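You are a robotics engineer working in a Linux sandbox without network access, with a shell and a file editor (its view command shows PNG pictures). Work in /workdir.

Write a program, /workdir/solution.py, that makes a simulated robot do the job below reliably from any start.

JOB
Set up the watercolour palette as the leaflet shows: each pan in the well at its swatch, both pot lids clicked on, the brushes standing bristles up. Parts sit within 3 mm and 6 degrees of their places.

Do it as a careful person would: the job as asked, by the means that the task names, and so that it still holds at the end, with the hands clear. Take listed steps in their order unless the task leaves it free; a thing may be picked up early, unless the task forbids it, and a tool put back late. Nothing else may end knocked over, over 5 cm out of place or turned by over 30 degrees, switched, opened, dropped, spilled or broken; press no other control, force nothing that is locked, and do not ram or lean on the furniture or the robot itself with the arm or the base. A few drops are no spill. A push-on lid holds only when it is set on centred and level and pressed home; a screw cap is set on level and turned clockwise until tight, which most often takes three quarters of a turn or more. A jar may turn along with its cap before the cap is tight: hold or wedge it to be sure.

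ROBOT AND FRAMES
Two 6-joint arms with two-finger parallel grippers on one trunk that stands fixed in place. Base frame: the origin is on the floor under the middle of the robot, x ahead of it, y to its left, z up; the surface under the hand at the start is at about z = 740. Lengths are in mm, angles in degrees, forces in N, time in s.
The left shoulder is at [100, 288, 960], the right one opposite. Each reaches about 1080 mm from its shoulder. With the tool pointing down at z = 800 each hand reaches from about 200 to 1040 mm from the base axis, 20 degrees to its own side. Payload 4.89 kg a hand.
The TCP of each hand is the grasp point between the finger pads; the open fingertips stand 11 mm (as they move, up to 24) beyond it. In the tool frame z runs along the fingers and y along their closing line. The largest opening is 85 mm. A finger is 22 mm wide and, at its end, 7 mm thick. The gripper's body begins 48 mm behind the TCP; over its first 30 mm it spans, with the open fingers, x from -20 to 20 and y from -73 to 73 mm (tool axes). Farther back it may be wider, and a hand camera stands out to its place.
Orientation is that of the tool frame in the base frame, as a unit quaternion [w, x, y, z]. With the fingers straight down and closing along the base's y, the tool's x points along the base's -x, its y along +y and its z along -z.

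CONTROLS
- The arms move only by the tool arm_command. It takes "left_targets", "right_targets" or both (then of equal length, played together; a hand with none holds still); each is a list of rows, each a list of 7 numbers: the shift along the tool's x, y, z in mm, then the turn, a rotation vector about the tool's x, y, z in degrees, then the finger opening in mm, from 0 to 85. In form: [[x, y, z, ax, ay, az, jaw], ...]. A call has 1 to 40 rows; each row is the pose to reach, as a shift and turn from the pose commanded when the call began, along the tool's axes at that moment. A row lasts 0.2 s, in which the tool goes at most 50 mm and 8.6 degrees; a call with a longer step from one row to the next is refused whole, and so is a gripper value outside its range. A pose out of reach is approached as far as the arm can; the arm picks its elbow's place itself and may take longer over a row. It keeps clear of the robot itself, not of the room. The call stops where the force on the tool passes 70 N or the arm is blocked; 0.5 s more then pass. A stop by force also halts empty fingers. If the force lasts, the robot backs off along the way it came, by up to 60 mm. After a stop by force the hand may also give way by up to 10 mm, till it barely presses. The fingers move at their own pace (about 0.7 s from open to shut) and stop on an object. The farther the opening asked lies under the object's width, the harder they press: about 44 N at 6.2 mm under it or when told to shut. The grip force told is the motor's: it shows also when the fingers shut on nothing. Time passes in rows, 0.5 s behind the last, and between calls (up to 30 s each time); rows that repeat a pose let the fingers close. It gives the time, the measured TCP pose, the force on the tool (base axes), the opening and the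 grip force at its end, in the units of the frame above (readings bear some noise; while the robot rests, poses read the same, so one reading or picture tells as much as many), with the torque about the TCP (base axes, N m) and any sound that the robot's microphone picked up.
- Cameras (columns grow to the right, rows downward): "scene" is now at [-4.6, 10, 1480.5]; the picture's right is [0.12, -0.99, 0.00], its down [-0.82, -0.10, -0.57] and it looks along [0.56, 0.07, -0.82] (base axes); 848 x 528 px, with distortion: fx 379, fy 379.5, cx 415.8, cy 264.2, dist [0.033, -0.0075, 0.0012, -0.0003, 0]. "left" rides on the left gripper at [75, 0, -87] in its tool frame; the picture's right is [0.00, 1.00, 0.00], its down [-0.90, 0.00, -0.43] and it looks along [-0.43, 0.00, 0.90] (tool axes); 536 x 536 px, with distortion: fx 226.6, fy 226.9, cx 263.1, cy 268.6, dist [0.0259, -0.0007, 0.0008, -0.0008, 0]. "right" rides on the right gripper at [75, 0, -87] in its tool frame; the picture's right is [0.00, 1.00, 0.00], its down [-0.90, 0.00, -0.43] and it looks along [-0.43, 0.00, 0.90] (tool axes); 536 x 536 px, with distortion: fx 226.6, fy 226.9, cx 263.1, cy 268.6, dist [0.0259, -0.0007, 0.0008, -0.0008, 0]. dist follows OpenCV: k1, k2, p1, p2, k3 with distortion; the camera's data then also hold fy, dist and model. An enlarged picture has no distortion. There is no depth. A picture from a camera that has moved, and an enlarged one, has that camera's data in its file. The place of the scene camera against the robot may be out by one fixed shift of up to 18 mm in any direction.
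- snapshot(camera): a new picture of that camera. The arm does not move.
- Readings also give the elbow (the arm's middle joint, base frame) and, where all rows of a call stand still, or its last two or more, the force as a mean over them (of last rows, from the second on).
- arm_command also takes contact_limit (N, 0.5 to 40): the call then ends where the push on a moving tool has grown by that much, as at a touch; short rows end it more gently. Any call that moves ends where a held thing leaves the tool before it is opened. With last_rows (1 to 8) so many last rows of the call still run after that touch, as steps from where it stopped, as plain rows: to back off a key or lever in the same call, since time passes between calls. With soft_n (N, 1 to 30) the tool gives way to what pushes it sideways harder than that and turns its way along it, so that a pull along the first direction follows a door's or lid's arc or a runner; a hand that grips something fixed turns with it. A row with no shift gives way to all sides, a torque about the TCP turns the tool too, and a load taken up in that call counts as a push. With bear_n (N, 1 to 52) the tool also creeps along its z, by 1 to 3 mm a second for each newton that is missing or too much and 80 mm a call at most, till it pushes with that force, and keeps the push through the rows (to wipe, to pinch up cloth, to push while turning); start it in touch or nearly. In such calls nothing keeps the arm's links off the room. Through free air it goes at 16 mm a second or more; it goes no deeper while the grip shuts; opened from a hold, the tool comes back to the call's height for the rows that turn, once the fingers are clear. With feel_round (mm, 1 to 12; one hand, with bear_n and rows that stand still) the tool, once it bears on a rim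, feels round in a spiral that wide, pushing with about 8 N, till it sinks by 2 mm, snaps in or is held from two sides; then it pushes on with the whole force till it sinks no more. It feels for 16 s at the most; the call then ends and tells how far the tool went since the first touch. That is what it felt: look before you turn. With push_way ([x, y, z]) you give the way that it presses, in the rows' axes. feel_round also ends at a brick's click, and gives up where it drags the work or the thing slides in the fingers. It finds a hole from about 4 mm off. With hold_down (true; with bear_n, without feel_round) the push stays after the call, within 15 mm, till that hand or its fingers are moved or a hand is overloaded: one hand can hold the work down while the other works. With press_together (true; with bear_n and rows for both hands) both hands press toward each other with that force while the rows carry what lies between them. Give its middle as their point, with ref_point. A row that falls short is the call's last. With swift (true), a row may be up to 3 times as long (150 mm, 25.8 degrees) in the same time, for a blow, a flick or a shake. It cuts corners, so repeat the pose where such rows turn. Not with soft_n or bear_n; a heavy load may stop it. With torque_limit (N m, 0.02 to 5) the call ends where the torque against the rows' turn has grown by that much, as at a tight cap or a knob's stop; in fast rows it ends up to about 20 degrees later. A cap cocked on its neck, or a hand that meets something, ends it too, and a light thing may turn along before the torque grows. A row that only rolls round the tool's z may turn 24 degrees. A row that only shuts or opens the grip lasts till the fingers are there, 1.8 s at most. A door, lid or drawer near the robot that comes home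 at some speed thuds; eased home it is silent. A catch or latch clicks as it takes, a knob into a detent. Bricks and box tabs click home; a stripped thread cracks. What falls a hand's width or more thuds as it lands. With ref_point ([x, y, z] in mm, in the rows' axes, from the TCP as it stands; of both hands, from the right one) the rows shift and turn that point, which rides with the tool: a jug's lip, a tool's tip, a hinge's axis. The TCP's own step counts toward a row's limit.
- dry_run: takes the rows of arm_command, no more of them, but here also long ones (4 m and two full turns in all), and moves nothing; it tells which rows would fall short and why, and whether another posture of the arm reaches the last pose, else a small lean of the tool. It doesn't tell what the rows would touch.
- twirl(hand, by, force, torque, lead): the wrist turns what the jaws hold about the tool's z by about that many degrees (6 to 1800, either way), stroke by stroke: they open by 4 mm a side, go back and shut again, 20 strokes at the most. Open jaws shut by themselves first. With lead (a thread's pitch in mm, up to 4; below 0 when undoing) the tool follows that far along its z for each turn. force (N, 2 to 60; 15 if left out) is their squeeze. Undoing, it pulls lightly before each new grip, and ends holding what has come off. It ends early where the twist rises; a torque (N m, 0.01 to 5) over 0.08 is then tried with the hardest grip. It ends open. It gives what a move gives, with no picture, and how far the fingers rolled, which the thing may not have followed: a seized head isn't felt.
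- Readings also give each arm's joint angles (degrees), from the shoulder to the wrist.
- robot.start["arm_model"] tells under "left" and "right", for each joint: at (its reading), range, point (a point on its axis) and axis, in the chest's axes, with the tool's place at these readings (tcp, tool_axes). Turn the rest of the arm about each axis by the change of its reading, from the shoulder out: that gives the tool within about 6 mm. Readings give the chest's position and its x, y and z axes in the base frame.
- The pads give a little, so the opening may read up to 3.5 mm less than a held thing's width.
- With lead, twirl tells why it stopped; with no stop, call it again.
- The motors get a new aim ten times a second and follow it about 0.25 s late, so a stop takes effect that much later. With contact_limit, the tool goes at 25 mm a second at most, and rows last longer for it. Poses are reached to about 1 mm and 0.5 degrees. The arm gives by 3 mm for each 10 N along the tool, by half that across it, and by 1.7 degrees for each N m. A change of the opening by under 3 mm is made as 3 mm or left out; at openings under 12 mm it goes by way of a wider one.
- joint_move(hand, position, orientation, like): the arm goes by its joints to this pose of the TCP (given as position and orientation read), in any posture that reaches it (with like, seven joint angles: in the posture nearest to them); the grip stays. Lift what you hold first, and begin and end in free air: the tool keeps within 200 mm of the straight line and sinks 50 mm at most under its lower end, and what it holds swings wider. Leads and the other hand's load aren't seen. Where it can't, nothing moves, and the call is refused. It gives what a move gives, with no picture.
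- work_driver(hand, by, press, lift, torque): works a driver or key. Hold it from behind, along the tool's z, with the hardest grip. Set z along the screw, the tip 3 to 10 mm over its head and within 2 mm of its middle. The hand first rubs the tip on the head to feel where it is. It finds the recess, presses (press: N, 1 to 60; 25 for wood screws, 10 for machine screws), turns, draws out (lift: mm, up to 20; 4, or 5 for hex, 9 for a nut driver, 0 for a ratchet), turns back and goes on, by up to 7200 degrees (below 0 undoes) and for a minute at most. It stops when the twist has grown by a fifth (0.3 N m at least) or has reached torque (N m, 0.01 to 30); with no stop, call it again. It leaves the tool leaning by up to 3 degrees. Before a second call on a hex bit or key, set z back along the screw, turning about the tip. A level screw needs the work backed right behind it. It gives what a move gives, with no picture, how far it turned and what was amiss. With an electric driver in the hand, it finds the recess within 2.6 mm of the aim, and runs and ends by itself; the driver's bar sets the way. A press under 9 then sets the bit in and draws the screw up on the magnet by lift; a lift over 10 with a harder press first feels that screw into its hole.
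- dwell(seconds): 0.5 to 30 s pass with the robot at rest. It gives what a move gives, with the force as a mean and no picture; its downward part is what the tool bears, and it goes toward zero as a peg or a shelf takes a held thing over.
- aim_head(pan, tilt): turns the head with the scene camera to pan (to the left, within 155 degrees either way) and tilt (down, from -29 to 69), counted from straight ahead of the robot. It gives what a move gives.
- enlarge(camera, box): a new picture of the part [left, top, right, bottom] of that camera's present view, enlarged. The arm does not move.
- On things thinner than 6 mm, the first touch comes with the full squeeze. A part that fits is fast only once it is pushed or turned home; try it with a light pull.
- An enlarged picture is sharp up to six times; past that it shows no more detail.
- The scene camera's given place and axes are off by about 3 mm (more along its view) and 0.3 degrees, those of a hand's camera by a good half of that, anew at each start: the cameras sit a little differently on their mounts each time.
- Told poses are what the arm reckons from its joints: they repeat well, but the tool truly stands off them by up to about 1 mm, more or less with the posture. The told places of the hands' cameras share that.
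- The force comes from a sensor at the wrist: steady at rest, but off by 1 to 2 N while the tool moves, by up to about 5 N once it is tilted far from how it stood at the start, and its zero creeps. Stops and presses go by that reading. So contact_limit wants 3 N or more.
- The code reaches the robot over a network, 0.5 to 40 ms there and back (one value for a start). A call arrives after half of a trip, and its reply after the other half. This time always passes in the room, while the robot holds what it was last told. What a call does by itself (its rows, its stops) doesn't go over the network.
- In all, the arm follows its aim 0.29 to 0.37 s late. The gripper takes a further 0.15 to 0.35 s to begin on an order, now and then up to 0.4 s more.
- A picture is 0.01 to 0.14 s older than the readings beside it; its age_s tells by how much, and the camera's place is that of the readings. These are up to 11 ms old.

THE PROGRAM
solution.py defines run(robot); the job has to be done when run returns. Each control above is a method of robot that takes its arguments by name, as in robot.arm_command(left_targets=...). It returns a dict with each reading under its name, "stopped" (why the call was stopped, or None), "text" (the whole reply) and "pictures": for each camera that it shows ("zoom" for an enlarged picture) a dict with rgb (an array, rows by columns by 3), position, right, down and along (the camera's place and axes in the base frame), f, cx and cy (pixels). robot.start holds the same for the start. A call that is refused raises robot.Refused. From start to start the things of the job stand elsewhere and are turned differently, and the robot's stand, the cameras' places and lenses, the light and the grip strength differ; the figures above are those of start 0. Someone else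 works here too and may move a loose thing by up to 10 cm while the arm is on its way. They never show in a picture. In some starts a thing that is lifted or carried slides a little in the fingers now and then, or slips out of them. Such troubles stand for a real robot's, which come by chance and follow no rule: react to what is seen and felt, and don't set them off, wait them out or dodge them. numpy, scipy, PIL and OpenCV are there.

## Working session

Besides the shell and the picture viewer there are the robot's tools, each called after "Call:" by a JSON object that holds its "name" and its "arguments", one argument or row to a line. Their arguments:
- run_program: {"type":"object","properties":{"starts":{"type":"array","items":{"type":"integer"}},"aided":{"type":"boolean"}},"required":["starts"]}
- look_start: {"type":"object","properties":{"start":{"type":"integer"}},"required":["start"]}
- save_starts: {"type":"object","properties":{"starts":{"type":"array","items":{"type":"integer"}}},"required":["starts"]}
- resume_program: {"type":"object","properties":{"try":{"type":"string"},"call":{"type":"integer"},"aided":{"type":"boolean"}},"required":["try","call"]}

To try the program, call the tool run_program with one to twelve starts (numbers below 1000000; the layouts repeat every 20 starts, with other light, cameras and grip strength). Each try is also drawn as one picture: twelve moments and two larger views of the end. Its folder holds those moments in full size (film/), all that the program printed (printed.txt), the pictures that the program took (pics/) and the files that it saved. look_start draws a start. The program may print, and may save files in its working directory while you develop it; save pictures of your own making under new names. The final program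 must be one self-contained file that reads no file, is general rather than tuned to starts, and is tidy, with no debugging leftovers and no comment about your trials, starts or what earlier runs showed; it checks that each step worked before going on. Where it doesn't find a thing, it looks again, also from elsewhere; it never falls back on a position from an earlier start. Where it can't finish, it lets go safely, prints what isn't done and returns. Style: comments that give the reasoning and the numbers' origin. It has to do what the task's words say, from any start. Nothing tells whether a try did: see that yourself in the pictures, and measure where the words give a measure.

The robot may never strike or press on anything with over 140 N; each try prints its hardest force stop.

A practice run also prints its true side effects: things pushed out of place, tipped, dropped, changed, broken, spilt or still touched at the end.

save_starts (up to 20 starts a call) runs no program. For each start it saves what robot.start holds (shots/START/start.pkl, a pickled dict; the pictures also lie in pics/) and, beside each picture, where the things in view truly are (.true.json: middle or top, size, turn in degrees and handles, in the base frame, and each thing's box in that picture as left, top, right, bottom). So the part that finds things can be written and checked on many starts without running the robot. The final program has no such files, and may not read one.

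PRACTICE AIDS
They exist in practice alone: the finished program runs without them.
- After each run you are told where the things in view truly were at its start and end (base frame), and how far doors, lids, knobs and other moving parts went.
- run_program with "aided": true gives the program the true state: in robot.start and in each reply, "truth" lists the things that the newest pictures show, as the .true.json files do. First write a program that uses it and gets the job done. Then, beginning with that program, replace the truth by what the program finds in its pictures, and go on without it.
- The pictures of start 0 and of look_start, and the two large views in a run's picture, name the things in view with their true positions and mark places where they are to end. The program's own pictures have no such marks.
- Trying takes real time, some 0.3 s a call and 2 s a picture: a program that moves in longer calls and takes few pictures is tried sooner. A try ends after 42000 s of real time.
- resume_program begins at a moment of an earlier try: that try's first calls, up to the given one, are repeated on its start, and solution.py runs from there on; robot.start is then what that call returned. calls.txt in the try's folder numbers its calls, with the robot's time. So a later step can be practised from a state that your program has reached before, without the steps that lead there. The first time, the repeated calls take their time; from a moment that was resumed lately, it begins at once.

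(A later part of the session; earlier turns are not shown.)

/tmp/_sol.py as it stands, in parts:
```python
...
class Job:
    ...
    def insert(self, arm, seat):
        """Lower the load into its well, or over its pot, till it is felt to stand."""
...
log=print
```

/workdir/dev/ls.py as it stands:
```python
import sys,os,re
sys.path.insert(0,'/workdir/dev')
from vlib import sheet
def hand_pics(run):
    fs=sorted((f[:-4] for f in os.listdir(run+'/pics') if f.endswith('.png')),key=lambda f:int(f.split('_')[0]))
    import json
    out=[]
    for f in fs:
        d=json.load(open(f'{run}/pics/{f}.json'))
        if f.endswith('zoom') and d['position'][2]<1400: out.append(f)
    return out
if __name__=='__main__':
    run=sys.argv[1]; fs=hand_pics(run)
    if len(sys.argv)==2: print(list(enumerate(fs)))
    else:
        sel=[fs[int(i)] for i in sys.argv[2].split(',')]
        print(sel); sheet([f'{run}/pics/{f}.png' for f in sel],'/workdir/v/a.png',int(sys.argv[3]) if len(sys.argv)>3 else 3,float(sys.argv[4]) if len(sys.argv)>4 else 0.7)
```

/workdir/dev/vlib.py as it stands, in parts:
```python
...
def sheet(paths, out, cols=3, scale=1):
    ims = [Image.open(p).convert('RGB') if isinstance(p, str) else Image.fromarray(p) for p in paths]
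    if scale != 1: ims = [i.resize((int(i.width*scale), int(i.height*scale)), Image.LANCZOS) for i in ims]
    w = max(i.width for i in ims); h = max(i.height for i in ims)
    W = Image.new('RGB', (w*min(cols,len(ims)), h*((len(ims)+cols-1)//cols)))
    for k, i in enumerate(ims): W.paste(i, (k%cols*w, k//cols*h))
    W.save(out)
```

Call:
{"name": "run_program", "arguments": {
  "starts": [0,1,2,3,4,5]
}}

```text
start 0: the program ran to its end; ended at 569 s after 424 calls; force stops 0; side effects: none; picture: runs/014_start0/film.png
truly, at the start (base frame, mm): wooden palette middle [594.0, 126.0, 751.0], turned -85.0 degrees; deep white pan middle [379.0, 334.0, 746.0], turned 24.0 degrees; deep silver pan middle [440.0, 198.0, 746.0], turned -91.0 degrees; deep gold pan middle [442.0, 349.0, 746.0], turned -179.0 degrees; deep copper pan middle [641.0, 349.0, 746.0], turned -64.0 degrees; deep bronze pan middle [455.0, 118.0, 746.0], turned -148.0 degrees; deep red pan middle [405.0, 473.0, 746.0], turned 173.0 degrees; deep pink pan middle [444.0, 292.0, 746.0], turned -66.0 degrees; deep purple pan middle [563.0, 369.0, 746.0], turned 27.0 degrees; deep blue pan middle [371.0, 114.0, 746.0], turned -92.0 degrees; deep teal pan middle [495.0, 354.0, 746.0], turned -78.0 degrees; deep green pan middle [437.0, 415.0, 746.0], turned 167.0 degrees; deep black pan middle [561.0, 461.0, 746.0], turned -6.0 degrees; steel water pot middle [667.0, -95.0, 757.0], turned -68.0 degrees; steel water pot middle [447.0, -9.0, 757.0], turned -67.0 degrees; mixing dish middle [371.0, 235.0, 748.0], turned 149.0 degrees
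truly, at the end (base frame, mm): wooden palette middle [594.0, 126.0, 751.0], turned -85.0 degrees; deep white pan middle [640.0, 252.0, 763.0], turned 28.0 degrees; deep silver pan middle [644.0, 205.0, 763.0], turned -122.0 degrees; deep gold pan middle [649.0, 157.0, 763.0], turned 147.0 degrees; deep copper pan middle [654.0, 110.0, 763.0], turned -111.0 degrees; deep bronze pan middle [587.0, 248.0, 763.0], turned -73.0 degrees; deep red pan middle [591.0, 200.0, 763.0], turned 1.0 degrees; deep pink pan middle [595.0, 152.0, 763.0], turned -107.0 degrees; deep purple pan middle [600.0, 104.0, 763.0], turned 11.0 degrees; deep blue pan middle [533.0, 242.0, 763.0], turned -82.0 degrees; deep teal pan middle [537.0, 195.0, 763.0], turned -38.0 degrees; deep green pan middle [542.0, 147.0, 763.0], turned 104.0 degrees; deep black pan middle [546.0, 100.0, 763.0], turned -94.0 degrees; steel water pot middle [654.0, 58.0, 774.0], turned -69.0 degrees; steel water pot middle [659.0, 7.0, 774.0], turned -96.0 degrees; mixing dish middle [561.0, 45.0, 765.0], turned 146.0 degrees
bronze pan: it is not where it was seen
not done: []

start 1: the program crashed; ended at 429 s after 317 calls; force stops 0; side effects: none; picture: runs/014_start1/film.png
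truly, at the start (base frame, mm): wooden palette middle [760.0, 131.0, 751.0], turned -89.0 degrees; deep white pan middle [568.0, 380.0, 746.0], turned -98.0 degrees; deep silver pan middle [558.0, 167.0, 746.0], turned 34.0 degrees; deep gold pan middle [594.0, 314.0, 746.0], turned -121.0 degrees; deep copper pan middle [813.0, 345.0, 746.0], turned -87.0 degrees; deep bronze pan middle [623.0, 161.0, 746.0], turned 13.0 degrees; deep red pan middle [634.0, 417.0, 746.0], turned -102.0 degrees; deep pink pan middle [588.0, 233.0, 746.0], turned -83.0 degrees; deep purple pan middle [719.0, 327.0, 746.0], turned 9.0 degrees; deep blue pan middle [632.0, 41.0, 746.0], turned -7.0 degrees; deep teal pan middle [660.0, 325.0, 746.0], turned -88.0 degrees; deep green pan middle [634.0, 470.0, 746.0], turned -89.0 degrees; deep black pan middle [822.0, 397.0, 746.0], turned -6.0 degrees; steel water pot middle [789.0, -94.0, 757.0], turned -156.0 degrees; steel water pot middle [674.0, -79.0, 757.0], turned 93.0 degrees; mixing dish middle [614.0, -27.0, 748.0], turned 9.0 degrees
truly, at the end (base frame, mm): wooden palette middle [760.0, 131.0, 751.0], turned -89.0 degrees; deep white pan middle [817.0, 255.0, 763.0], turned -99.0 degrees; deep silver pan middle [818.0, 206.0, 763.0], turned 82.0 degrees; deep gold pan middle [818.0, 158.0, 763.0], turned 167.0 degrees; deep copper pan middle [818.0, 110.0, 763.0], turned -93.0 degrees; deep bronze pan middle [763.0, 253.0, 763.0], turned 11.0 degrees; deep red pan middle [764.0, 206.0, 763.0], turned -74.0 degrees; deep pink pan middle [764.0, 158.0, 763.0], turned -124.0 degrees; deep purple pan middle [765.0, 110.0, 763.0], turned 16.0 degrees; deep blue pan middle [708.0, 253.0, 763.0], turned -24.0 degrees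; deep teal pan middle [709.0, 205.0, 763.0], turned -98.0 degrees; deep green pan middle [711.0, 157.0, 763.0], turned 170.0 degrees; deep black pan middle [711.0, 108.0, 763.0], turned -101.0 degrees; steel water pot middle [789.0, -94.0, 757.0], turned -156.0 degrees; steel water pot middle [816.0, 59.0, 774.0], turned 135.0 degrees; mixing dish middle [722.0, 53.0, 765.0], turned 7.0 degrees
silver pan: the fingers did not close on it
inner pot: it is not where it was seen
Traceback (most recent call last):
  File "solution.py", line 1359, in run
    Job(robot).run()
    ~~~~~~~~~~~~~~^^
  File "solution.py", line 1354, in run
    self.recover()
    ~~~~~~~~~~~~^^
  File "solution.py", line 1328, in recover
    self.rest(arm)
    ~~~~~~~~~^^^^^
  File "solution.py", line 1122, in rest
    arm.travel(arm.rest, self.room(arm), self.cruise)
    ~~~~~~~~~~^^^^^^^^^^^^^^^^^^^^^^^^^^^^^^^^^^^^^^^
  File "solution.py", line 883, in travel
    raise Trouble('no free way for the %s arm' % self.side)
<run_path>.Trouble: no free way for the right arm

start 2: the program ran to its end; ended at 612 s after 446 calls; force stops 0; side effects: none; picture: runs/014_start2/film.png
truly, at the start (base frame, mm): wooden palette middle [664.0, 122.0, 751.0], turned -87.0 degrees; deep white pan middle [518.0, 378.0, 746.0], turned -155.0 degrees; deep silver pan middle [493.0, 182.0, 746.0], turned -134.0 degrees; deep gold pan middle [420.0, 365.0, 746.0], turned -52.0 degrees; deep copper pan middle [805.0, 330.0, 746.0], turned -95.0 degrees; deep bronze pan middle [420.0, 19.0, 746.0], turned -24.0 degrees; deep red pan middle [628.0, 447.0, 746.0], turned -82.0 degrees; deep pink pan middle [457.0, 266.0, 746.0], turned -38.0 degrees; deep purple pan middle [612.0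, 328.0, 746.0], turned -167.0 degrees; deep blue pan middle [478.0, 118.0, 746.0], turned 155.0 degrees; deep teal pan middle [526.0, 275.0, 746.0], turned 47.0 degrees; deep green pan middle [471.0, 474.0, 746.0], turned 28.0 degrees; deep black pan middle [843.0, 395.0, 746.0], turned -3.0 degrees; steel water pot middle [649.0, -73.0, 757.0], turned -84.0 degrees; steel water pot middle [558.0, -117.0, 757.0], turned -24.0 degrees; mixing dish middle [469.0, -138.0, 748.0], turned -84.0 degrees
truly, at the end (base frame, mm): wooden palette middle [664.0, 122.0, 751.0], turned -87.0 degrees; deep white pan middle [716.0, 247.0, 763.0], turned -158.0 degrees; deep silver pan middle [719.0, 199.0, 763.0], turned -140.0 degrees; deep gold pan middle [721.0, 151.0, 763.0], turned -52.0 degrees; deep copper pan middle [723.0, 103.0, 763.0], turned -90.0 degrees; deep bronze pan middle [662.0, 245.0, 763.0], turned -66.0 degrees; deep red pan middle [665.0, 196.0, 763.0], turned 169.0 degrees; deep pink pan middle [667.0, 148.0, 763.0], turned 12.0 degrees; deep purple pan middle [669.0, 100.0, 763.0], turned 179.0 degrees; deep blue pan middle [608.0, 242.0, 763.0], turned 159.0 degrees; deep teal pan middle [610.0, 194.0, 763.0], turned 15.0 degrees; deep green pan middle [613.0, 146.0, 763.0], turned 76.0 degrees; deep black pan middle [616.0, 98.0, 763.0], turned -77.0 degrees; steel water pot middle [725.0, 1.0, 774.0], turned -80.0 degrees; steel water pot middle [722.0, 52.0, 774.0], turned 32.0 degrees; mixing dish middle [628.0, 42.0, 765.0], turned -31.0 degrees
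green pan: the left arm was stopped: stopped in row 5 (left hand): the held thing left the tool; the commanded pose is now the measured one
not done: []

start 3: the program ran to its end; ended at 550 s after 404 calls; force stops 0; side effects: none; picture: runs/014_start3/film.png
truly, at the start (base frame, mm): wooden palette middle [690.0, 123.0, 751.0], turned -90.0 degrees; deep white pan middle [657.0, 393.0, 746.0], turned -57.0 degrees; deep silver pan middle [497.0, 217.0, 746.0], turned 81.0 degrees; deep gold pan middle [457.0, 290.0, 746.0], turned 157.0 degrees; deep copper pan middle [795.0, 308.0, 746.0], turned -85.0 degrees; deep bronze pan middle [471.0, -41.0, 746.0], turned 74.0 degrees; deep red pan middle [784.0, 471.0, 746.0], turned 69.0 degrees; deep pink pan middle [545.0, 159.0, 746.0], turned -179.0 degrees; deep purple pan middle [716.0, 358.0, 746.0], turned -81.0 degrees; deep blue pan middle [536.0, 76.0, 746.0], turned 62.0 degrees; deep teal pan middle [554.0, 335.0, 746.0], turned 15.0 degrees; deep green pan middle [631.0, 519.0, 746.0], turned -121.0 degrees; deep black pan middle [773.0, 394.0, 746.0], turned 64.0 degrees; steel water pot middle [838.0, -106.0, 757.0], turned -120.0 degrees; steel water pot middle [542.0, 6.0, 757.0], turned -45.0 degrees; mixing dish middle [576.0, -203.0, 748.0], turned 86.0 degrees
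truly, at the end (base frame, mm): wooden palette middle [690.0, 123.0, 751.0], turned -90.0 degrees; deep white pan middle [748.0, 245.0, 763.0], turned -82.0 degrees; deep silver pan middle [748.0, 197.0, 763.0], turned 58.0 degrees; deep gold pan middle [748.0, 148.0, 763.0], turned 98.0 degrees; deep copper pan middle [749.0, 101.0, 763.0], turned -174.0 degrees; deep bronze pan middle [695.0, 244.0, 763.0], turned 106.0 degrees; deep red pan middle [694.0, 197.0, 763.0], turned 70.0 degrees; deep pink pan middle [695.0, 149.0, 763.0], turned 159.0 degrees; deep purple pan middle [694.0, 101.0, 763.0], turned -43.0 degrees; deep blue pan middle [640.0, 245.0, 763.0], turned 92.0 degrees; deep teal pan middle [640.0, 197.0, 763.0], turned 13.0 degrees; deep green pan middle [640.0, 149.0, 763.0], turned -157.0 degrees; deep black pan middle [641.0, 101.0, 763.0], turned 62.0 degrees; steel water pot middle [838.0, -106.0, 757.0], turned -120.0 degrees; steel water pot middle [744.0, -1.0, 774.0], turned -87.0 degrees; mixing dish middle [650.0, 45.0, 765.0], turned 92.0 degrees
inner pot: it is not where it was seen
inner pot: it is not where it was seen
inner pot: it is not where it was seen
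inner pot: it is not where it was seen
not done: ['inner pot', 'inner lid']

start 4: the program ran to its end; ended at 594 s after 445 calls; force stops 0; side effects: none; picture: runs/014_start4/film.png
truly, at the start (base frame, mm): wooden palette middle [601.0, 126.0, 751.0], turned -94.0 degrees; deep white pan middle [465.0, 462.0, 746.0], turned 150.0 degrees; deep silver pan middle [431.0, 301.0, 746.0], turned 73.0 degrees; deep gold pan middle [354.0, 317.0, 746.0], turned -152.0 degrees; deep copper pan middle [634.0, 354.0, 746.0], turned -97.0 degrees; deep bronze pan middle [369.0, 162.0, 746.0], turned -127.0 degrees; deep red pan middle [606.0, 483.0, 746.0], turned -8.0 degrees; deep pink pan middle [460.0, 168.0, 746.0], turned -20.0 degrees; deep purple pan middle [458.0, 238.0, 746.0], turned -114.0 degrees; deep blue pan middle [443.0, 92.0, 746.0], turned -62.0 degrees; deep teal pan middle [574.0, 387.0, 746.0], turned -126.0 degrees; deep green pan middle [412.0, 401.0, 746.0], turned 133.0 degrees; deep black pan middle [706.0, 446.0, 746.0], turned 44.0 degrees; steel water pot middle [625.0, -86.0, 757.0], turned 84.0 degrees; steel water pot middle [533.0, -92.0, 757.0], turned -89.0 degrees; mixing dish middle [401.0, -37.0, 748.0], turned 61.0 degrees
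truly, at the end (base frame, mm): wooden palette middle [601.0, 126.0, 751.0], turned -94.0 degrees; deep white pan middle [669.0, 243.0, 763.0], turned 85.0 degrees; deep silver pan middle [665.0, 195.0, 763.0], turned 75.0 degrees; deep gold pan middle [661.0, 148.0, 763.0], turned -135.0 degrees; deep copper pan middle [657.0, 100.0, 763.0], turned -120.0 degrees; deep bronze pan middle [615.0, 247.0, 763.0], turned -123.0 degrees; deep red pan middle [611.0, 200.0, 763.0], turned -25.0 degrees; deep pink pan middle [607.0, 152.0, 763.0], turned -30.0 degrees; deep purple pan middle [603.0, 104.0, 763.0], turned -66.0 degrees; deep blue pan middle [561.0, 252.0, 763.0], turned -53.0 degrees; deep teal pan middle [557.0, 204.0, 763.0], turned -98.0 degrees; deep green pan middle [554.0, 156.0, 763.0], turned 88.0 degrees; deep black pan middle [549.0, 108.0, 763.0], turned 178.0 degrees; steel water pot middle [646.0, -2.0, 774.0], turned 90.0 degrees; steel water pot middle [650.0, 49.0, 774.0], turned -59.0 degrees; mixing dish middle [555.0, 51.0, 765.0], turned 64.0 degrees
red brush: it is not where it was seen
red brush: it is not where it was seen
red brush: it is not where it was seen
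not done: ['red brush']

start 5: the program ran to its end; ended at 620 s after 459 calls; force stops 0; side effects: none; picture: runs/014_start5/film.png
truly, at the start (base frame, mm): wooden palette middle [665.0, 177.0, 751.0], turned -91.0 degrees; deep white pan middle [543.0, 450.0, 746.0], turned 114.0 degrees; deep silver pan middle [496.0, 123.0, 746.0], turned 41.0 degrees; deep gold pan middle [497.0, 376.0, 746.0], turned -157.0 degrees; deep copper pan middle [692.0, 375.0, 746.0], turned 58.0 degrees; deep bronze pan middle [507.0, 185.0, 746.0], turned 72.0 degrees; deep red pan middle [642.0, 462.0, 746.0], turned 122.0 degrees; deep pink pan middle [492.0, 275.0, 746.0], turned -94.0 degrees; deep purple pan middle [609.0, 384.0, 746.0], turned -114.0 degrees; deep blue pan middle [413.0, 155.0, 746.0], turned 27.0 degrees; deep teal pan middle [555.0, 378.0, 746.0], turned -90.0 degrees; deep green pan middle [430.0, 464.0, 746.0], turned 21.0 degrees; deep black pan middle [798.0, 523.0, 746.0], turned 5.0 degrees; steel water pot middle [728.0, -18.0, 757.0], turned -64.0 degrees; steel water pot middle [516.0, 62.0, 757.0], turned -98.0 degrees; mixing dish middle [580.0, -183.0, 748.0], turned -116.0 degrees
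truly, at the end (base frame, mm): wooden palette middle [665.0, 177.0, 751.0], turned -91.0 degrees; deep white pan middle [725.0, 298.0, 763.0], turned 108.0 degrees; deep silver pan middle [725.0, 250.0, 763.0], turned 79.0 degrees; deep gold pan middle [723.0, 202.0, 763.0], turned -103.0 degrees; deep copper pan middle [723.0, 154.0, 763.0], turned 51.0 degrees; deep bronze pan middle [671.0, 299.0, 763.0], turned 73.0 degrees; deep red pan middle [671.0, 251.0, 763.0], turned 54.0 degrees; deep pink pan middle [670.0, 203.0, 763.0], turned -136.0 degrees; deep purple pan middle [668.0, 155.0, 763.0], turned -172.0 degrees; deep blue pan middle [617.0, 299.0, 763.0], turned 36.0 degrees; deep teal pan middle [617.0, 252.0, 763.0], turned -68.0 degrees; deep green pan middle [615.0, 204.0, 763.0], turned 33.0 degrees; deep black pan middle [615.0, 156.0, 763.0], turned -98.0 degrees; steel water pot middle [717.0, 103.0, 774.0], turned -67.0 degrees; steel water pot middle [717.0, 52.0, 774.0], turned -140.0 degrees; mixing dish middle [623.0, 100.0, 765.0], turned -119.0 degrees
silver pan: the fingers did not close on it
red brush: it is not where it was seen
red brush: it is not where it was seen
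red brush: it is not where it was seen
not done: ['red brush']
```

```bash
cd /workdir; cat > dev/tr.sh <<'EOF'
#!/bin/bash
# show the blocks of a run's log that end in trouble
for d in "$@"; do echo "##### $d"; awk '/^==/{blk=$0; next} /^survey|^filled|^brush cost|route|  palette/{next} {blk=blk"\n"$0} /^TROUBLE/{print blk}' $d/log.txt | cut -c1-220; done
EOF
chmod +x dev/tr.sh; dev/tr.sh runs/014_start*
```

```text
##### runs/014_start0
== bronze pan 118.2 124
plan left [  0. -16. -10.] free [32.4 25. ] from [455. 117. 740.] to [587.02 246.94 757.5 ]
  located [438.06  99.96 751.29] off [-16.94 -17.04  11.29] [  0.07   0.06 152.  ]
TROUBLE it is not where it was seen
##### runs/014_start1
== silver pan 47.1 55
plan left [  0. -55. -72.] free [21.  19.5] from [558. 166. 740.] to [816.66 205.84 757.5 ]
  located [557.79 165.7  740.29] off [-0.21 -0.3   0.29] [  0.1    0.99 163.  ]
  down [ 0.21 -0.3   0.21] False
  gripped 26.4 0.1 [0.0, 0.4, 0.6]
TROUBLE the fingers did not close on it
== inner pot 386.3 366
plan left [  0. -70. -70.] free [20.1 19.9] from [815.21  58.76 757.5 ] to [815.21  58.76 757.5 ]
  check [0.27 4.72 0.15] [  3.22   0.06 128.  ]
  located [812.62  76.73 756.69] off [-2.58 17.97 -0.81] [  0.51   0.16 128.  ]
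TROUBLE it is not where it was seen
##### runs/014_start2
== green pan 297.9 300
plan left [-25.  44. -44.] free [17.2  9.4] from [472. 473. 740.] to [613.78 145.84 757.5 ]
  located [472.31 474.51 740.2 ] off [0.31 1.51 0.2 ] [  0.11   1.   163.  ]
  down [ 0.21 -0.06 -0.49] False
  gripped 32.8 21.1 [0.5, -0.6, -0.1]
  REPLY 311.2 None stopped in row 5 (left hand): the held thing left the tool; the commanded pose is now the measured one [469.7 472.1 832.5] 25.6
TROUBLE the left arm was stopped: stopped in row 5 (left hand): the held thing left the tool; the commanded pose is now the measured one
##### runs/014_start3
== inner pot 340.3 376
plan left [  0. -24. -24.] free [2.6 0.6] from [743.49  50.63 757.5 ] to [743.49  50.63 757.5 ]
  check [-1.48 -0.82 -1.51] [  1.38   0.07 128.  ]
  located [746.55  50.17 750.44] off [ 3.06 -0.46 -7.06] [  0.07   0.13 162.  ]
TROUBLE it is not where it was seen
== inner pot 387.9 389
plan right [ 0. 43. 43.] free [2.6 0.6] from [743.48  50.65 757.5 ] to [743.48  50.65 757.5 ]
  check [-2.88  0.19  1.22] [  1.05   0.06 128.  ]
  located [742.94  50.03 761.34] off [-0.54 -0.61  3.84] [  0.45   0.21 162.  ]
TROUBLE it is not where it was seen
== inner pot 387.9 402
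plan right [0. 7. 7.] free [2.6 0.6] from [743.56  50.65 757.5 ] to [743.56  50.65 757.5 ]
  check [-0.84 -1.66  0.38] [  2.28   0.08 128.  ]
  located [742.74  50.66 762.03] off [-0.82  0.01  4.53] [  0.9   0.2 162. ]
TROUBLE it is not where it was seen
== inner pot 387.9 414
plan left [  0. -60. -60.] free [2.6 0.6] from [743.6   50.66 757.5 ] to [743.6   50.66 757.5 ]
  check [1.14 2.75 1.89] [  0.72   0.06 128.  ]
  located [740.48  65.53 756.79] off [-3.12 14.86 -0.71] [  0.44   0.12 128.  ]
TROUBLE it is not where it was seen
##### runs/014_start4
== red brush 355.2 570
plan right [-25. 139. 129.] free [35.1 20.9] from [ 513.56 -179.49  746.99] to [582.68  -6.52 744.  ]
  located [ 515.57 -182.13  746.99] off [ 2.   -2.64 -0.  ] [ 0.02  0.17 81.  ]
TROUBLE it is not where it was seen
== red brush 355.2 585
plan left [ -25.  -49. -130.] free [87.4 19.5] from [ 513.53 -179.51  746.99] to [582.55  -6.51 744.  ]
  located [ 508.1  -173.49  746.99] off [-5.43  6.02 -0.  ] [ 0.04  0.16 81.  ]
TROUBLE it is not where it was seen
== red brush 581.1 600
plan left [ -25. -121. -130.] free [51.3 19.5] from [ 513.54 -179.52  746.99] to [582.54  -6.6  744.  ]
  located [ 512.9  -176.94  746.99] off [-0.64  2.58 -0.  ] [ 0.01  0.09 81.  ]
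TROUBLE it is not where it was seen
##### runs/014_start5
== silver pan 45.1 57
plan left [  0. -73. -81.] free [27.8 21.6] from [497. 124. 740.] to [724.49 249.92 757.5 ]
  located [496.35 122.81 740.35] off [-0.65 -1.19  0.35] [  0.09   1.   162.  ]
  down [-0.05 -0.11  0.15] False
  gripped 26.4 0.1 [0.3, 1.2, 1.0]
TROUBLE the fingers did not close on it
== red brush 584.1 591
plan right [-25. 107. 118.] free [66.5 17.1] from [475.21 -40.72 747.  ] to [653.41  44.71 744.  ]
calibrated right [-0.02 -0.5  -1.51 -0.02  0.05  0.01 -0.12 -0.29  0.18] 1.12
  located [477.29 -46.09 747.  ] off [ 2.08 -5.37 -0.  ] [ 0.01  0.15 81.  ]
TROUBLE it is not where it was seen
== red brush 584.1 613
plan left [ -25.  -65. -123.] free [78.6 18.6] from [475.15 -40.72 747.  ] to [653.5   44.73 744.  ]
  located [474.92 -36.59 747.  ] off [-0.23  4.13 -0.  ] [ 0.01  0.12 81.  ]
TROUBLE it is not where it was seen
== red brush 610.9 625
plan left [ -25. -101. -123.] free [64.  18.6] from [475.15 -40.73 747.  ] to [653.65  44.78 744.  ]
  located [478.58 -29.24 747.  ] off [ 3.42 11.49 -0.  ] [ 0.01  0.17 81.  ]
TROUBLE it is not where it was seen
```

```bash
cd /workdir && awk '/^== inner lid/{p=1} p' runs/014_start0/log.txt | grep -v "route\|  palette\|^survey" | cut -c1-200; echo; cat runs/014_start*/log.txt | grep "held" | awk '{print}' | python -c "
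import sys,re,numpy as np
np.set_printoptions(precision=2,suppress=True,linewidth=200)
for l in sys.stdin:
    x=np.array(re.findall(r'-?\d+\.?\d*',l),float)
    if np.linalg.norm(x[3:6])>1.8 or x[6]>2.5 or x[7]<0.7: print(x)
"
```

```text
== inner lid 425.4 418
plan left [  0. -40. -38.] free [47.7  5.5] from [ 693.87 -168.21  740.  ] to [653.98  57.07 782.5 ]
  located [ 696.59 -168.28  739.87] off [ 2.71 -0.07 -0.13] [ 0.05  0.86 97.  ]
  down [0.11 0.08 0.27] False
  gripped 40.3 42.1 [-0.2, 0.1, 0.6]
  held [-0.04 -0.28 24.87] moved [-0.14 -0.24  0.07] [ 0.15  0.8  80.  ]
  lowered [ 0.48 -0.43  2.03] True [-0.3, 0.2, 1.2]
  check [ 0.42 -0.33  1.85] [ 0.14  0.93 97.  ]
   touch [ 0.09 -0.7   0.84] [-0.4, 0.3, 1.3] None
  REPLY 455.1 snap None [654.8  56.3 818.4] 0.0
   15 [-0.04 -0.14 -0.87] [-4.0, 2.4, 15.5] snap
   up [-0.19 -0.28 32.04] [-0.2, 0.1, -0.5] None
  check [0.29 0.01 0.68] [ 0.15  0.92 97.  ]
filled xxxxxxxxxxxxxxxx... [0.03 0.05 0.1  0.08 0.08 0.12 0.04 0.08 0.11 0.12 0.09 0.1  0.08 0.17 0.13 0.02 0.19] cost [0.15]
brush cost [0.71 0.48 0.84 0.26 1.   1.   0.24 0.97]
== outer lid 462.4 461
plan right [ 0. 14. 55.] free [24.6  5.4] from [ 567.72 -214.27  740.  ] to [658.55   6.4  782.5 ]
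  located [ 570.25 -212.98  739.6 ] off [ 2.53  1.29 -0.4 ] [ 0.12  0.92 98.  ]
  down [0.45 0.48 0.24] False
  gripped 40.3 42.6 [0.1, 0.3, 0.4]
  held [ 0.9  -0.07 24.84] moved [-0.17 -0.37  0.06] [ 0.07  0.91 74.  ]
  lowered [-0.47  0.07  2.08] True [0.0, 0.3, 0.9]
  check [-0.45  0.19  1.72] [ 0.21  0.9  97.  ]
   touch [-0.27 -0.11  0.74] [0.2, 0.2, 0.9] None
   15 [-0.67  0.41 -0.06] [-1.8, -1.0, 15.1] None
  REPLY 492.7 snap None [659.5   8.3 817.9] 0.0
   27 [-0.61  0.63 -1.16] [-3.9, -1.0, 25.9] snap
   up [-0.29 -0.15 25.94] [0.1, 0.3, 0.0] None
  check [-0.29  0.33  0.58] [ 0.09  0.89 98.  ]
filled xxxxxxxxxxxxxxxxx.. [0.03 0.05 0.11 0.08 0.08 0.13 0.05 0.07 0.1  0.13 0.09 0.11 0.07 0.17 0.16 0.02 0.02] cost []
brush cost [0.72 0.49 0.84 0.27 1.   1.   0.24 0.97]
== red brush 462.4 510
plan right [-25.  18.  20.] free [24.7 55.4] from [ 401.08 -124.08  747.  ] to [597.47  -7.21 744.  ]
  located [ 401.83 -124.46  747.01] off [ 0.75 -0.38  0.  ] [ 0.12  0.88 81.  ]
  down [ 0.21  0.42 -0.55] False
  gripped 9.9 21.9 [1.7, 0.0, 0.2]
  held [31.89 -0.22 76.91] moved [ 0.05 -0.21 -0.29] [ 0.23  0.64 92.  ]
  lowered [-0.23  0.06  1.47] True [2.1, -0.5, 0.0]
  check [-0.02 -0.02 -0.  ] [ 1.49  0.56 81.  ]
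filled xxxxxxxxxxxxxxxxx.. [0.03 0.04 0.11 0.09 0.08 0.13 0.04 0.08 0.11 0.12 0.09 0.1  0.07 0.17 0.17 0.02 0.02] cost []
brush cost [0.22 0.49 0.98 0.64 0.95 1.   0.19 1.  ]
== blue brush 462.4 547
plan right [-25.  26.  22.] free [25.1 24.6] from [ 455.44 -137.49  746.98] to [545.71 -11.79 744.  ]
  located [ 456.31 -137.62  746.98] off [ 0.87 -0.13 -0.  ] [ 0.13  0.68 81.  ]
  down [ 0.14 -0.34 -0.53] False
  gripped 9.9 22.2 [1.6, 0.1, 0.2]
  held [31.83 -0.23 76.92] moved [ 0.1  -0.21 -0.24] [ 0.34  0.71 99.  ]
  lowered [-0.47  0.09  1.57] True [1.7, -0.2, 0.2]
  check [-0.08 -0.01 -0.  ] [ 0.98  0.86 81.  ]
filled xxxxxxxxxxxxxxxxx.. [0.03 0.04 0.11 0.08 0.08 0.13 0.04 0.08 0.11 0.12 0.09 0.1  0.07 0.17 0.17 0.02 0.02] cost []
brush cost [0.19 0.96 0.56 0.24 0.95 0.1  0.83 1.  ]

[  1.44  -1.15  29.01  -1.79   0.13  -0.57   3.     0.61 138.  ]
[ -0.24  -0.54  32.22   1.75  -0.61  -3.17   2.92   0.94 137.  ]
[31.89 -0.22 76.91  0.05 -0.21 -0.29  0.23  0.64 92.  ]
[  1.55   0.67  29.22  -0.82   1.84  -0.8    0.7    0.59 140.  ]
[ -0.11   0.32  32.28   0.85  -1.42  -3.09   0.89   0.9  139.  ]
[311.2   5.  469.7 472.1 832.5  25.6]Traceback (most recent call last):
  File "<string>", line 6, in <module>
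    if np.linalg.norm(x[3:6])>1.8 or x[6]>2.5 or x[7]<0.7: print(x)
                                     ~^^^
IndexError: index 6 is out of bounds for axis 0 with size 1
```

```bash
cd /workdir && grep -B3 -A1 "^== inner pot" runs/014_start1/log.txt | cut -c1-260; grep -B3 -A1 "^== inner pot" runs/014_start3/log.txt | cut -c1-260 | head -12;  grep -B1  "^== red brush" runs/014_start[45]/log.txt | cut -c1-260; python - <<'EOF'
import sys; sys.path.insert(0,'dev')
from ls import *
a=hand_pics('runs/014_start4'); b=hand_pics('runs/014_start5')
print(a[-8:],b[-9:])
sheet([f'runs/014_start4/pics/{f}.png' for f in a[-7:-3]]+[f'runs/014_start5/pics/{f}.png' for f in b[-7:-3]],'v/a.png',4,0.55)
EOF
```

```text
survey palette [759.84 130.73 762.32] -88.92 0.97 leaflet [906.26 204.21 740.  ] 0.86 block [ 594.52 -164.9   767.  ] 0.66
filled xxxxxxxxxxxxxxx.... [0.03 0.03 0.12 0.1  0.09 0.13 0.05 0.08 0.1  0.11 0.1  0.1  0.08 0.22 0.22 0.29 0.3 ] cost [0.16 0.25]
brush cost [0.62 0.47 0.19 1.   1.   1.   0.97 0.06]
== inner pot 386.3 366
plan left [  0. -70. -70.] free [20.1 19.9] from [815.21  58.76 757.5 ] to [815.21  58.76 757.5 ]
--
survey palette [759.78 130.73 762.39] -88.93 0.97 leaflet [906.32 204.21 740.  ] 0.86 block [ 594.44 -164.94  767.  ] 0.64
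filled xxxxxxxxxxxxx.x.... [0.03 0.03 0.12 0.09 0.08 0.13 0.04 0.08 0.1  0.12 0.09 0.1  0.09 0.21 0.22 0.29 0.3 ] cost [0.18 0.15 0.25]
brush cost [0.61 0.47 0.19 1.   1.   1.   0.97 0.06]
== inner pot 397.8 378
plan right [ 0. 24. 66.] free [22.7 13.5] from [673.07 -80.35 740.  ] to [815.14  58.75 757.5 ]
survey palette [689.65 123.76 761.94] -90.13 0.98 leaflet [846.27 146.34 740.  ] 0.95 block [ 503.63 -123.59  767.  ] 0.84
filled xxxxxxxxxxxxxx.x... [0.03 0.04 0.1  0.08 0.08 0.14 0.04 0.08 0.1  0.13 0.12 0.09 0.06 0.45 0.46 0.23 0.25] cost [0.2  0.15]
brush cost [0.59 0.42 0.12 0.99 1.   1.   0.98 0.07]
== inner pot 340.3 376
plan left [  0. -24. -24.] free [2.6 0.6] from [743.49  50.63 757.5 ] to [743.49  50.63 757.5 ]
--
survey palette [689.65 123.77 762.  ] -90.13 0.98 leaflet [846.32 146.37 740.  ] 0.92 block [ 503.62 -123.58  767.  ] 0.83
filled xxxxxxxxxxxxxx.x... [0.03 0.04 0.09 0.08 0.07 0.15 0.04 0.07 0.1  0.12 0.11 0.09 0.06 0.45 0.46 0.23 0.25] cost [0.21 0.15]
brush cost [0.59 0.42 0.13 0.98 1.   1.   0.98 0.06]
== inner pot 387.9 389
plan right [ 0. 43. 43.] free [2.6 0.6] from [743.48  50.65 757.5 ] to [743.48  50.65 757.5 ]
--
runs/014_start4/log.txt-brush cost [0.68 0.52 0.18 1.   1.   1.   0.98 0.06]
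runs/014_start4/log.txt:== red brush 355.2 498
--
runs/014_start4/log.txt-brush cost [0.47 0.77 0.45 0.42 0.91 0.05 0.92 0.81]
runs/014_start4/log.txt:== red brush 355.2 570
--
runs/014_start4/log.txt-brush cost [0.46 0.78 0.45 0.41 0.92 0.06 0.93 0.81]
runs/014_start4/log.txt:== red brush 355.2 585
--
runs/014_start4/log.txt-brush cost [0.48 0.76 0.45 0.41 0.91 0.06 0.93 0.81]
runs/014_start4/log.txt:== red brush 581.1 600
--
runs/014_start5/log.txt-brush cost [0.66 0.44 0.97 0.15 1.   1.   0.08 0.98]
runs/014_start5/log.txt:== red brush 517.9 518
--
runs/014_start5/log.txt-brush cost [0.48 0.3  0.42 0.66 0.88 0.04 0.81 1.  ]
runs/014_start5/log.txt:== red brush 584.1 591
--
runs/014_start5/log.txt-brush cost [0.47 0.32 0.42 0.65 0.88 0.05 0.8  1.  ]
runs/014_start5/log.txt:== red brush 584.1 613
--
runs/014_start5/log.txt-brush cost [0.47 0.3  0.42 0.64 0.89 0.04 0.82 1.  ]
runs/014_start5/log.txt:== red brush 610.9 625
['419_zoom', '425_zoom', '434_zoom', '439_zoom', '445_zoom', '455_zoom', '465_zoom', '475_zoom'] ['446_zoom', '451_zoom', '457_zoom', '466_zoom', '468_zoom', '470_zoom', '472_zoom', '481_zoom', '490_zoom']
```

View /workdir/v/a.png

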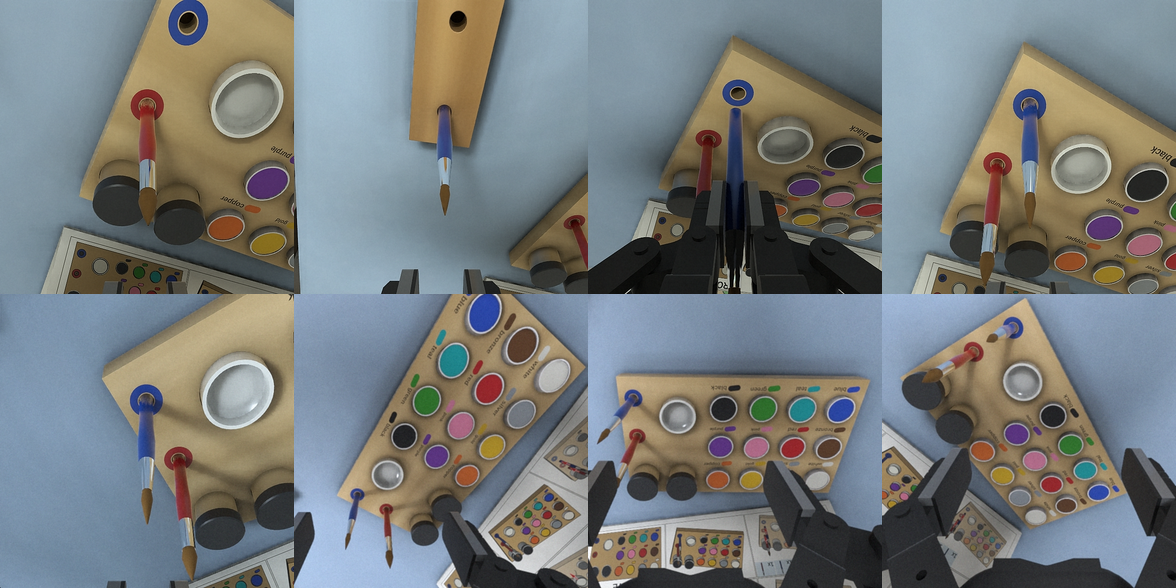

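```bash
cd /workdir && tail -22 runs/014_start1/log.txt | cut -c1-200; tail -12 runs/014_start1/calls.txt | cut -c1-200; grep -h "^plan" runs/014_start*/log.txt | awk '{print $2,$3,$4}' | sed 's/\[ /[/' | awk '{print $1,$2}' | sort | uniq -c; grep -h route runs/014_start*/log.txt | awk '{print int($7/2)*2}' | sort -n | uniq -c | head; grep -h route runs/014_start*/log.txt | awk '{print $2}' | sort | uniq -c
```

```text
survey palette [759.78 130.73 762.39] -88.93 0.97 leaflet [906.32 204.21 740.  ] 0.86 block [ 594.44 -164.94  767.  ] 0.64
filled xxxxxxxxxxxxx.x.... [0.03 0.03 0.12 0.09 0.08 0.13 0.04 0.08 0.1  0.12 0.09 0.1  0.09 0.21 0.22 0.29 0.3 ] cost [0.18 0.15 0.25]
brush cost [0.61 0.47 0.19 1.   1.   1.   0.97 0.06]
== inner pot 397.8 378
plan right [ 0. 24. 66.] free [22.7 13.5] from [673.07 -80.35 740.  ] to [815.14  58.75 757.5 ]
  route 3 z 1150 925 least 113.7 ends 113.7
  palette [759.78 131.87 764.19] [-89.13   0.09   1.   569.  ]
  route 3 z 925 925 least 130.7 ends 130.7
  palette [760.08 130.72 763.83] [-89.1    0.04   1.   616.  ]
  route 3 z 925 925 least 130.7 ends 130.7
  palette [761.16 130.12 764.35] [-89.12   0.19   1.   666.  ]
calibrated right [ 0.43 -0.19  2.39 -0.03  0.07  0.02  1.19  0.71 -0.18] 1.59
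  route 3 z 925 925 least 130.9 ends 36.6
  located [674.36 -79.02 739.62] off [ 1.28  1.33 -0.38] [  0.06   0.97 162.  ]
  down [ 0.04 -0.28  0.38] False
  gripped 36.0 32.8 [-0.2, -0.1, 0.2]
  route 3 z 839 839 least 17.9 ends 10.4
  held [ 0.27  0.45 37.21] moved [-0.52 -0.06 -0.13] [  0.3    0.93 148.  ]
  palette [760.6  131.4  761.77] [-89.1    0.14   0.93 125.  ]
  lowered [ 0.29  0.04 -0.15] True [-0.2, -0.2, 1.1]
  palette [760.89 131.36 761.85] [-89.11   0.16   1.   137.  ]
  check [ 0.23  0.08 -0.15] [  0.01   0.99 128.  ]
306 412.1 s arm_command
307 412.1 s enlarge
308 413.5 s arm_command
309 416.8 s arm_command
310 418.5 s arm_command
311 422.4 s arm_command
312 422.4 s enlarge
313 423.6 s arm_command
314 425.5 s arm_command
315 427.2 s arm_command
316 429.1 s arm_command
317 429.1 s enlarge
      3 left [-17.
     13 left [-25.
      1 left [-33.
      7 left [-9.
     70 left [0.
      1 left [17.
      1 left [9.
     10 right [-25.
     16 right [0.
      1 -6
      1 -4
      2 -2
      3 0
      1 4
      2 6
      3 8
      6 10
      9 12
     15 14
    386 3
      7 4
```

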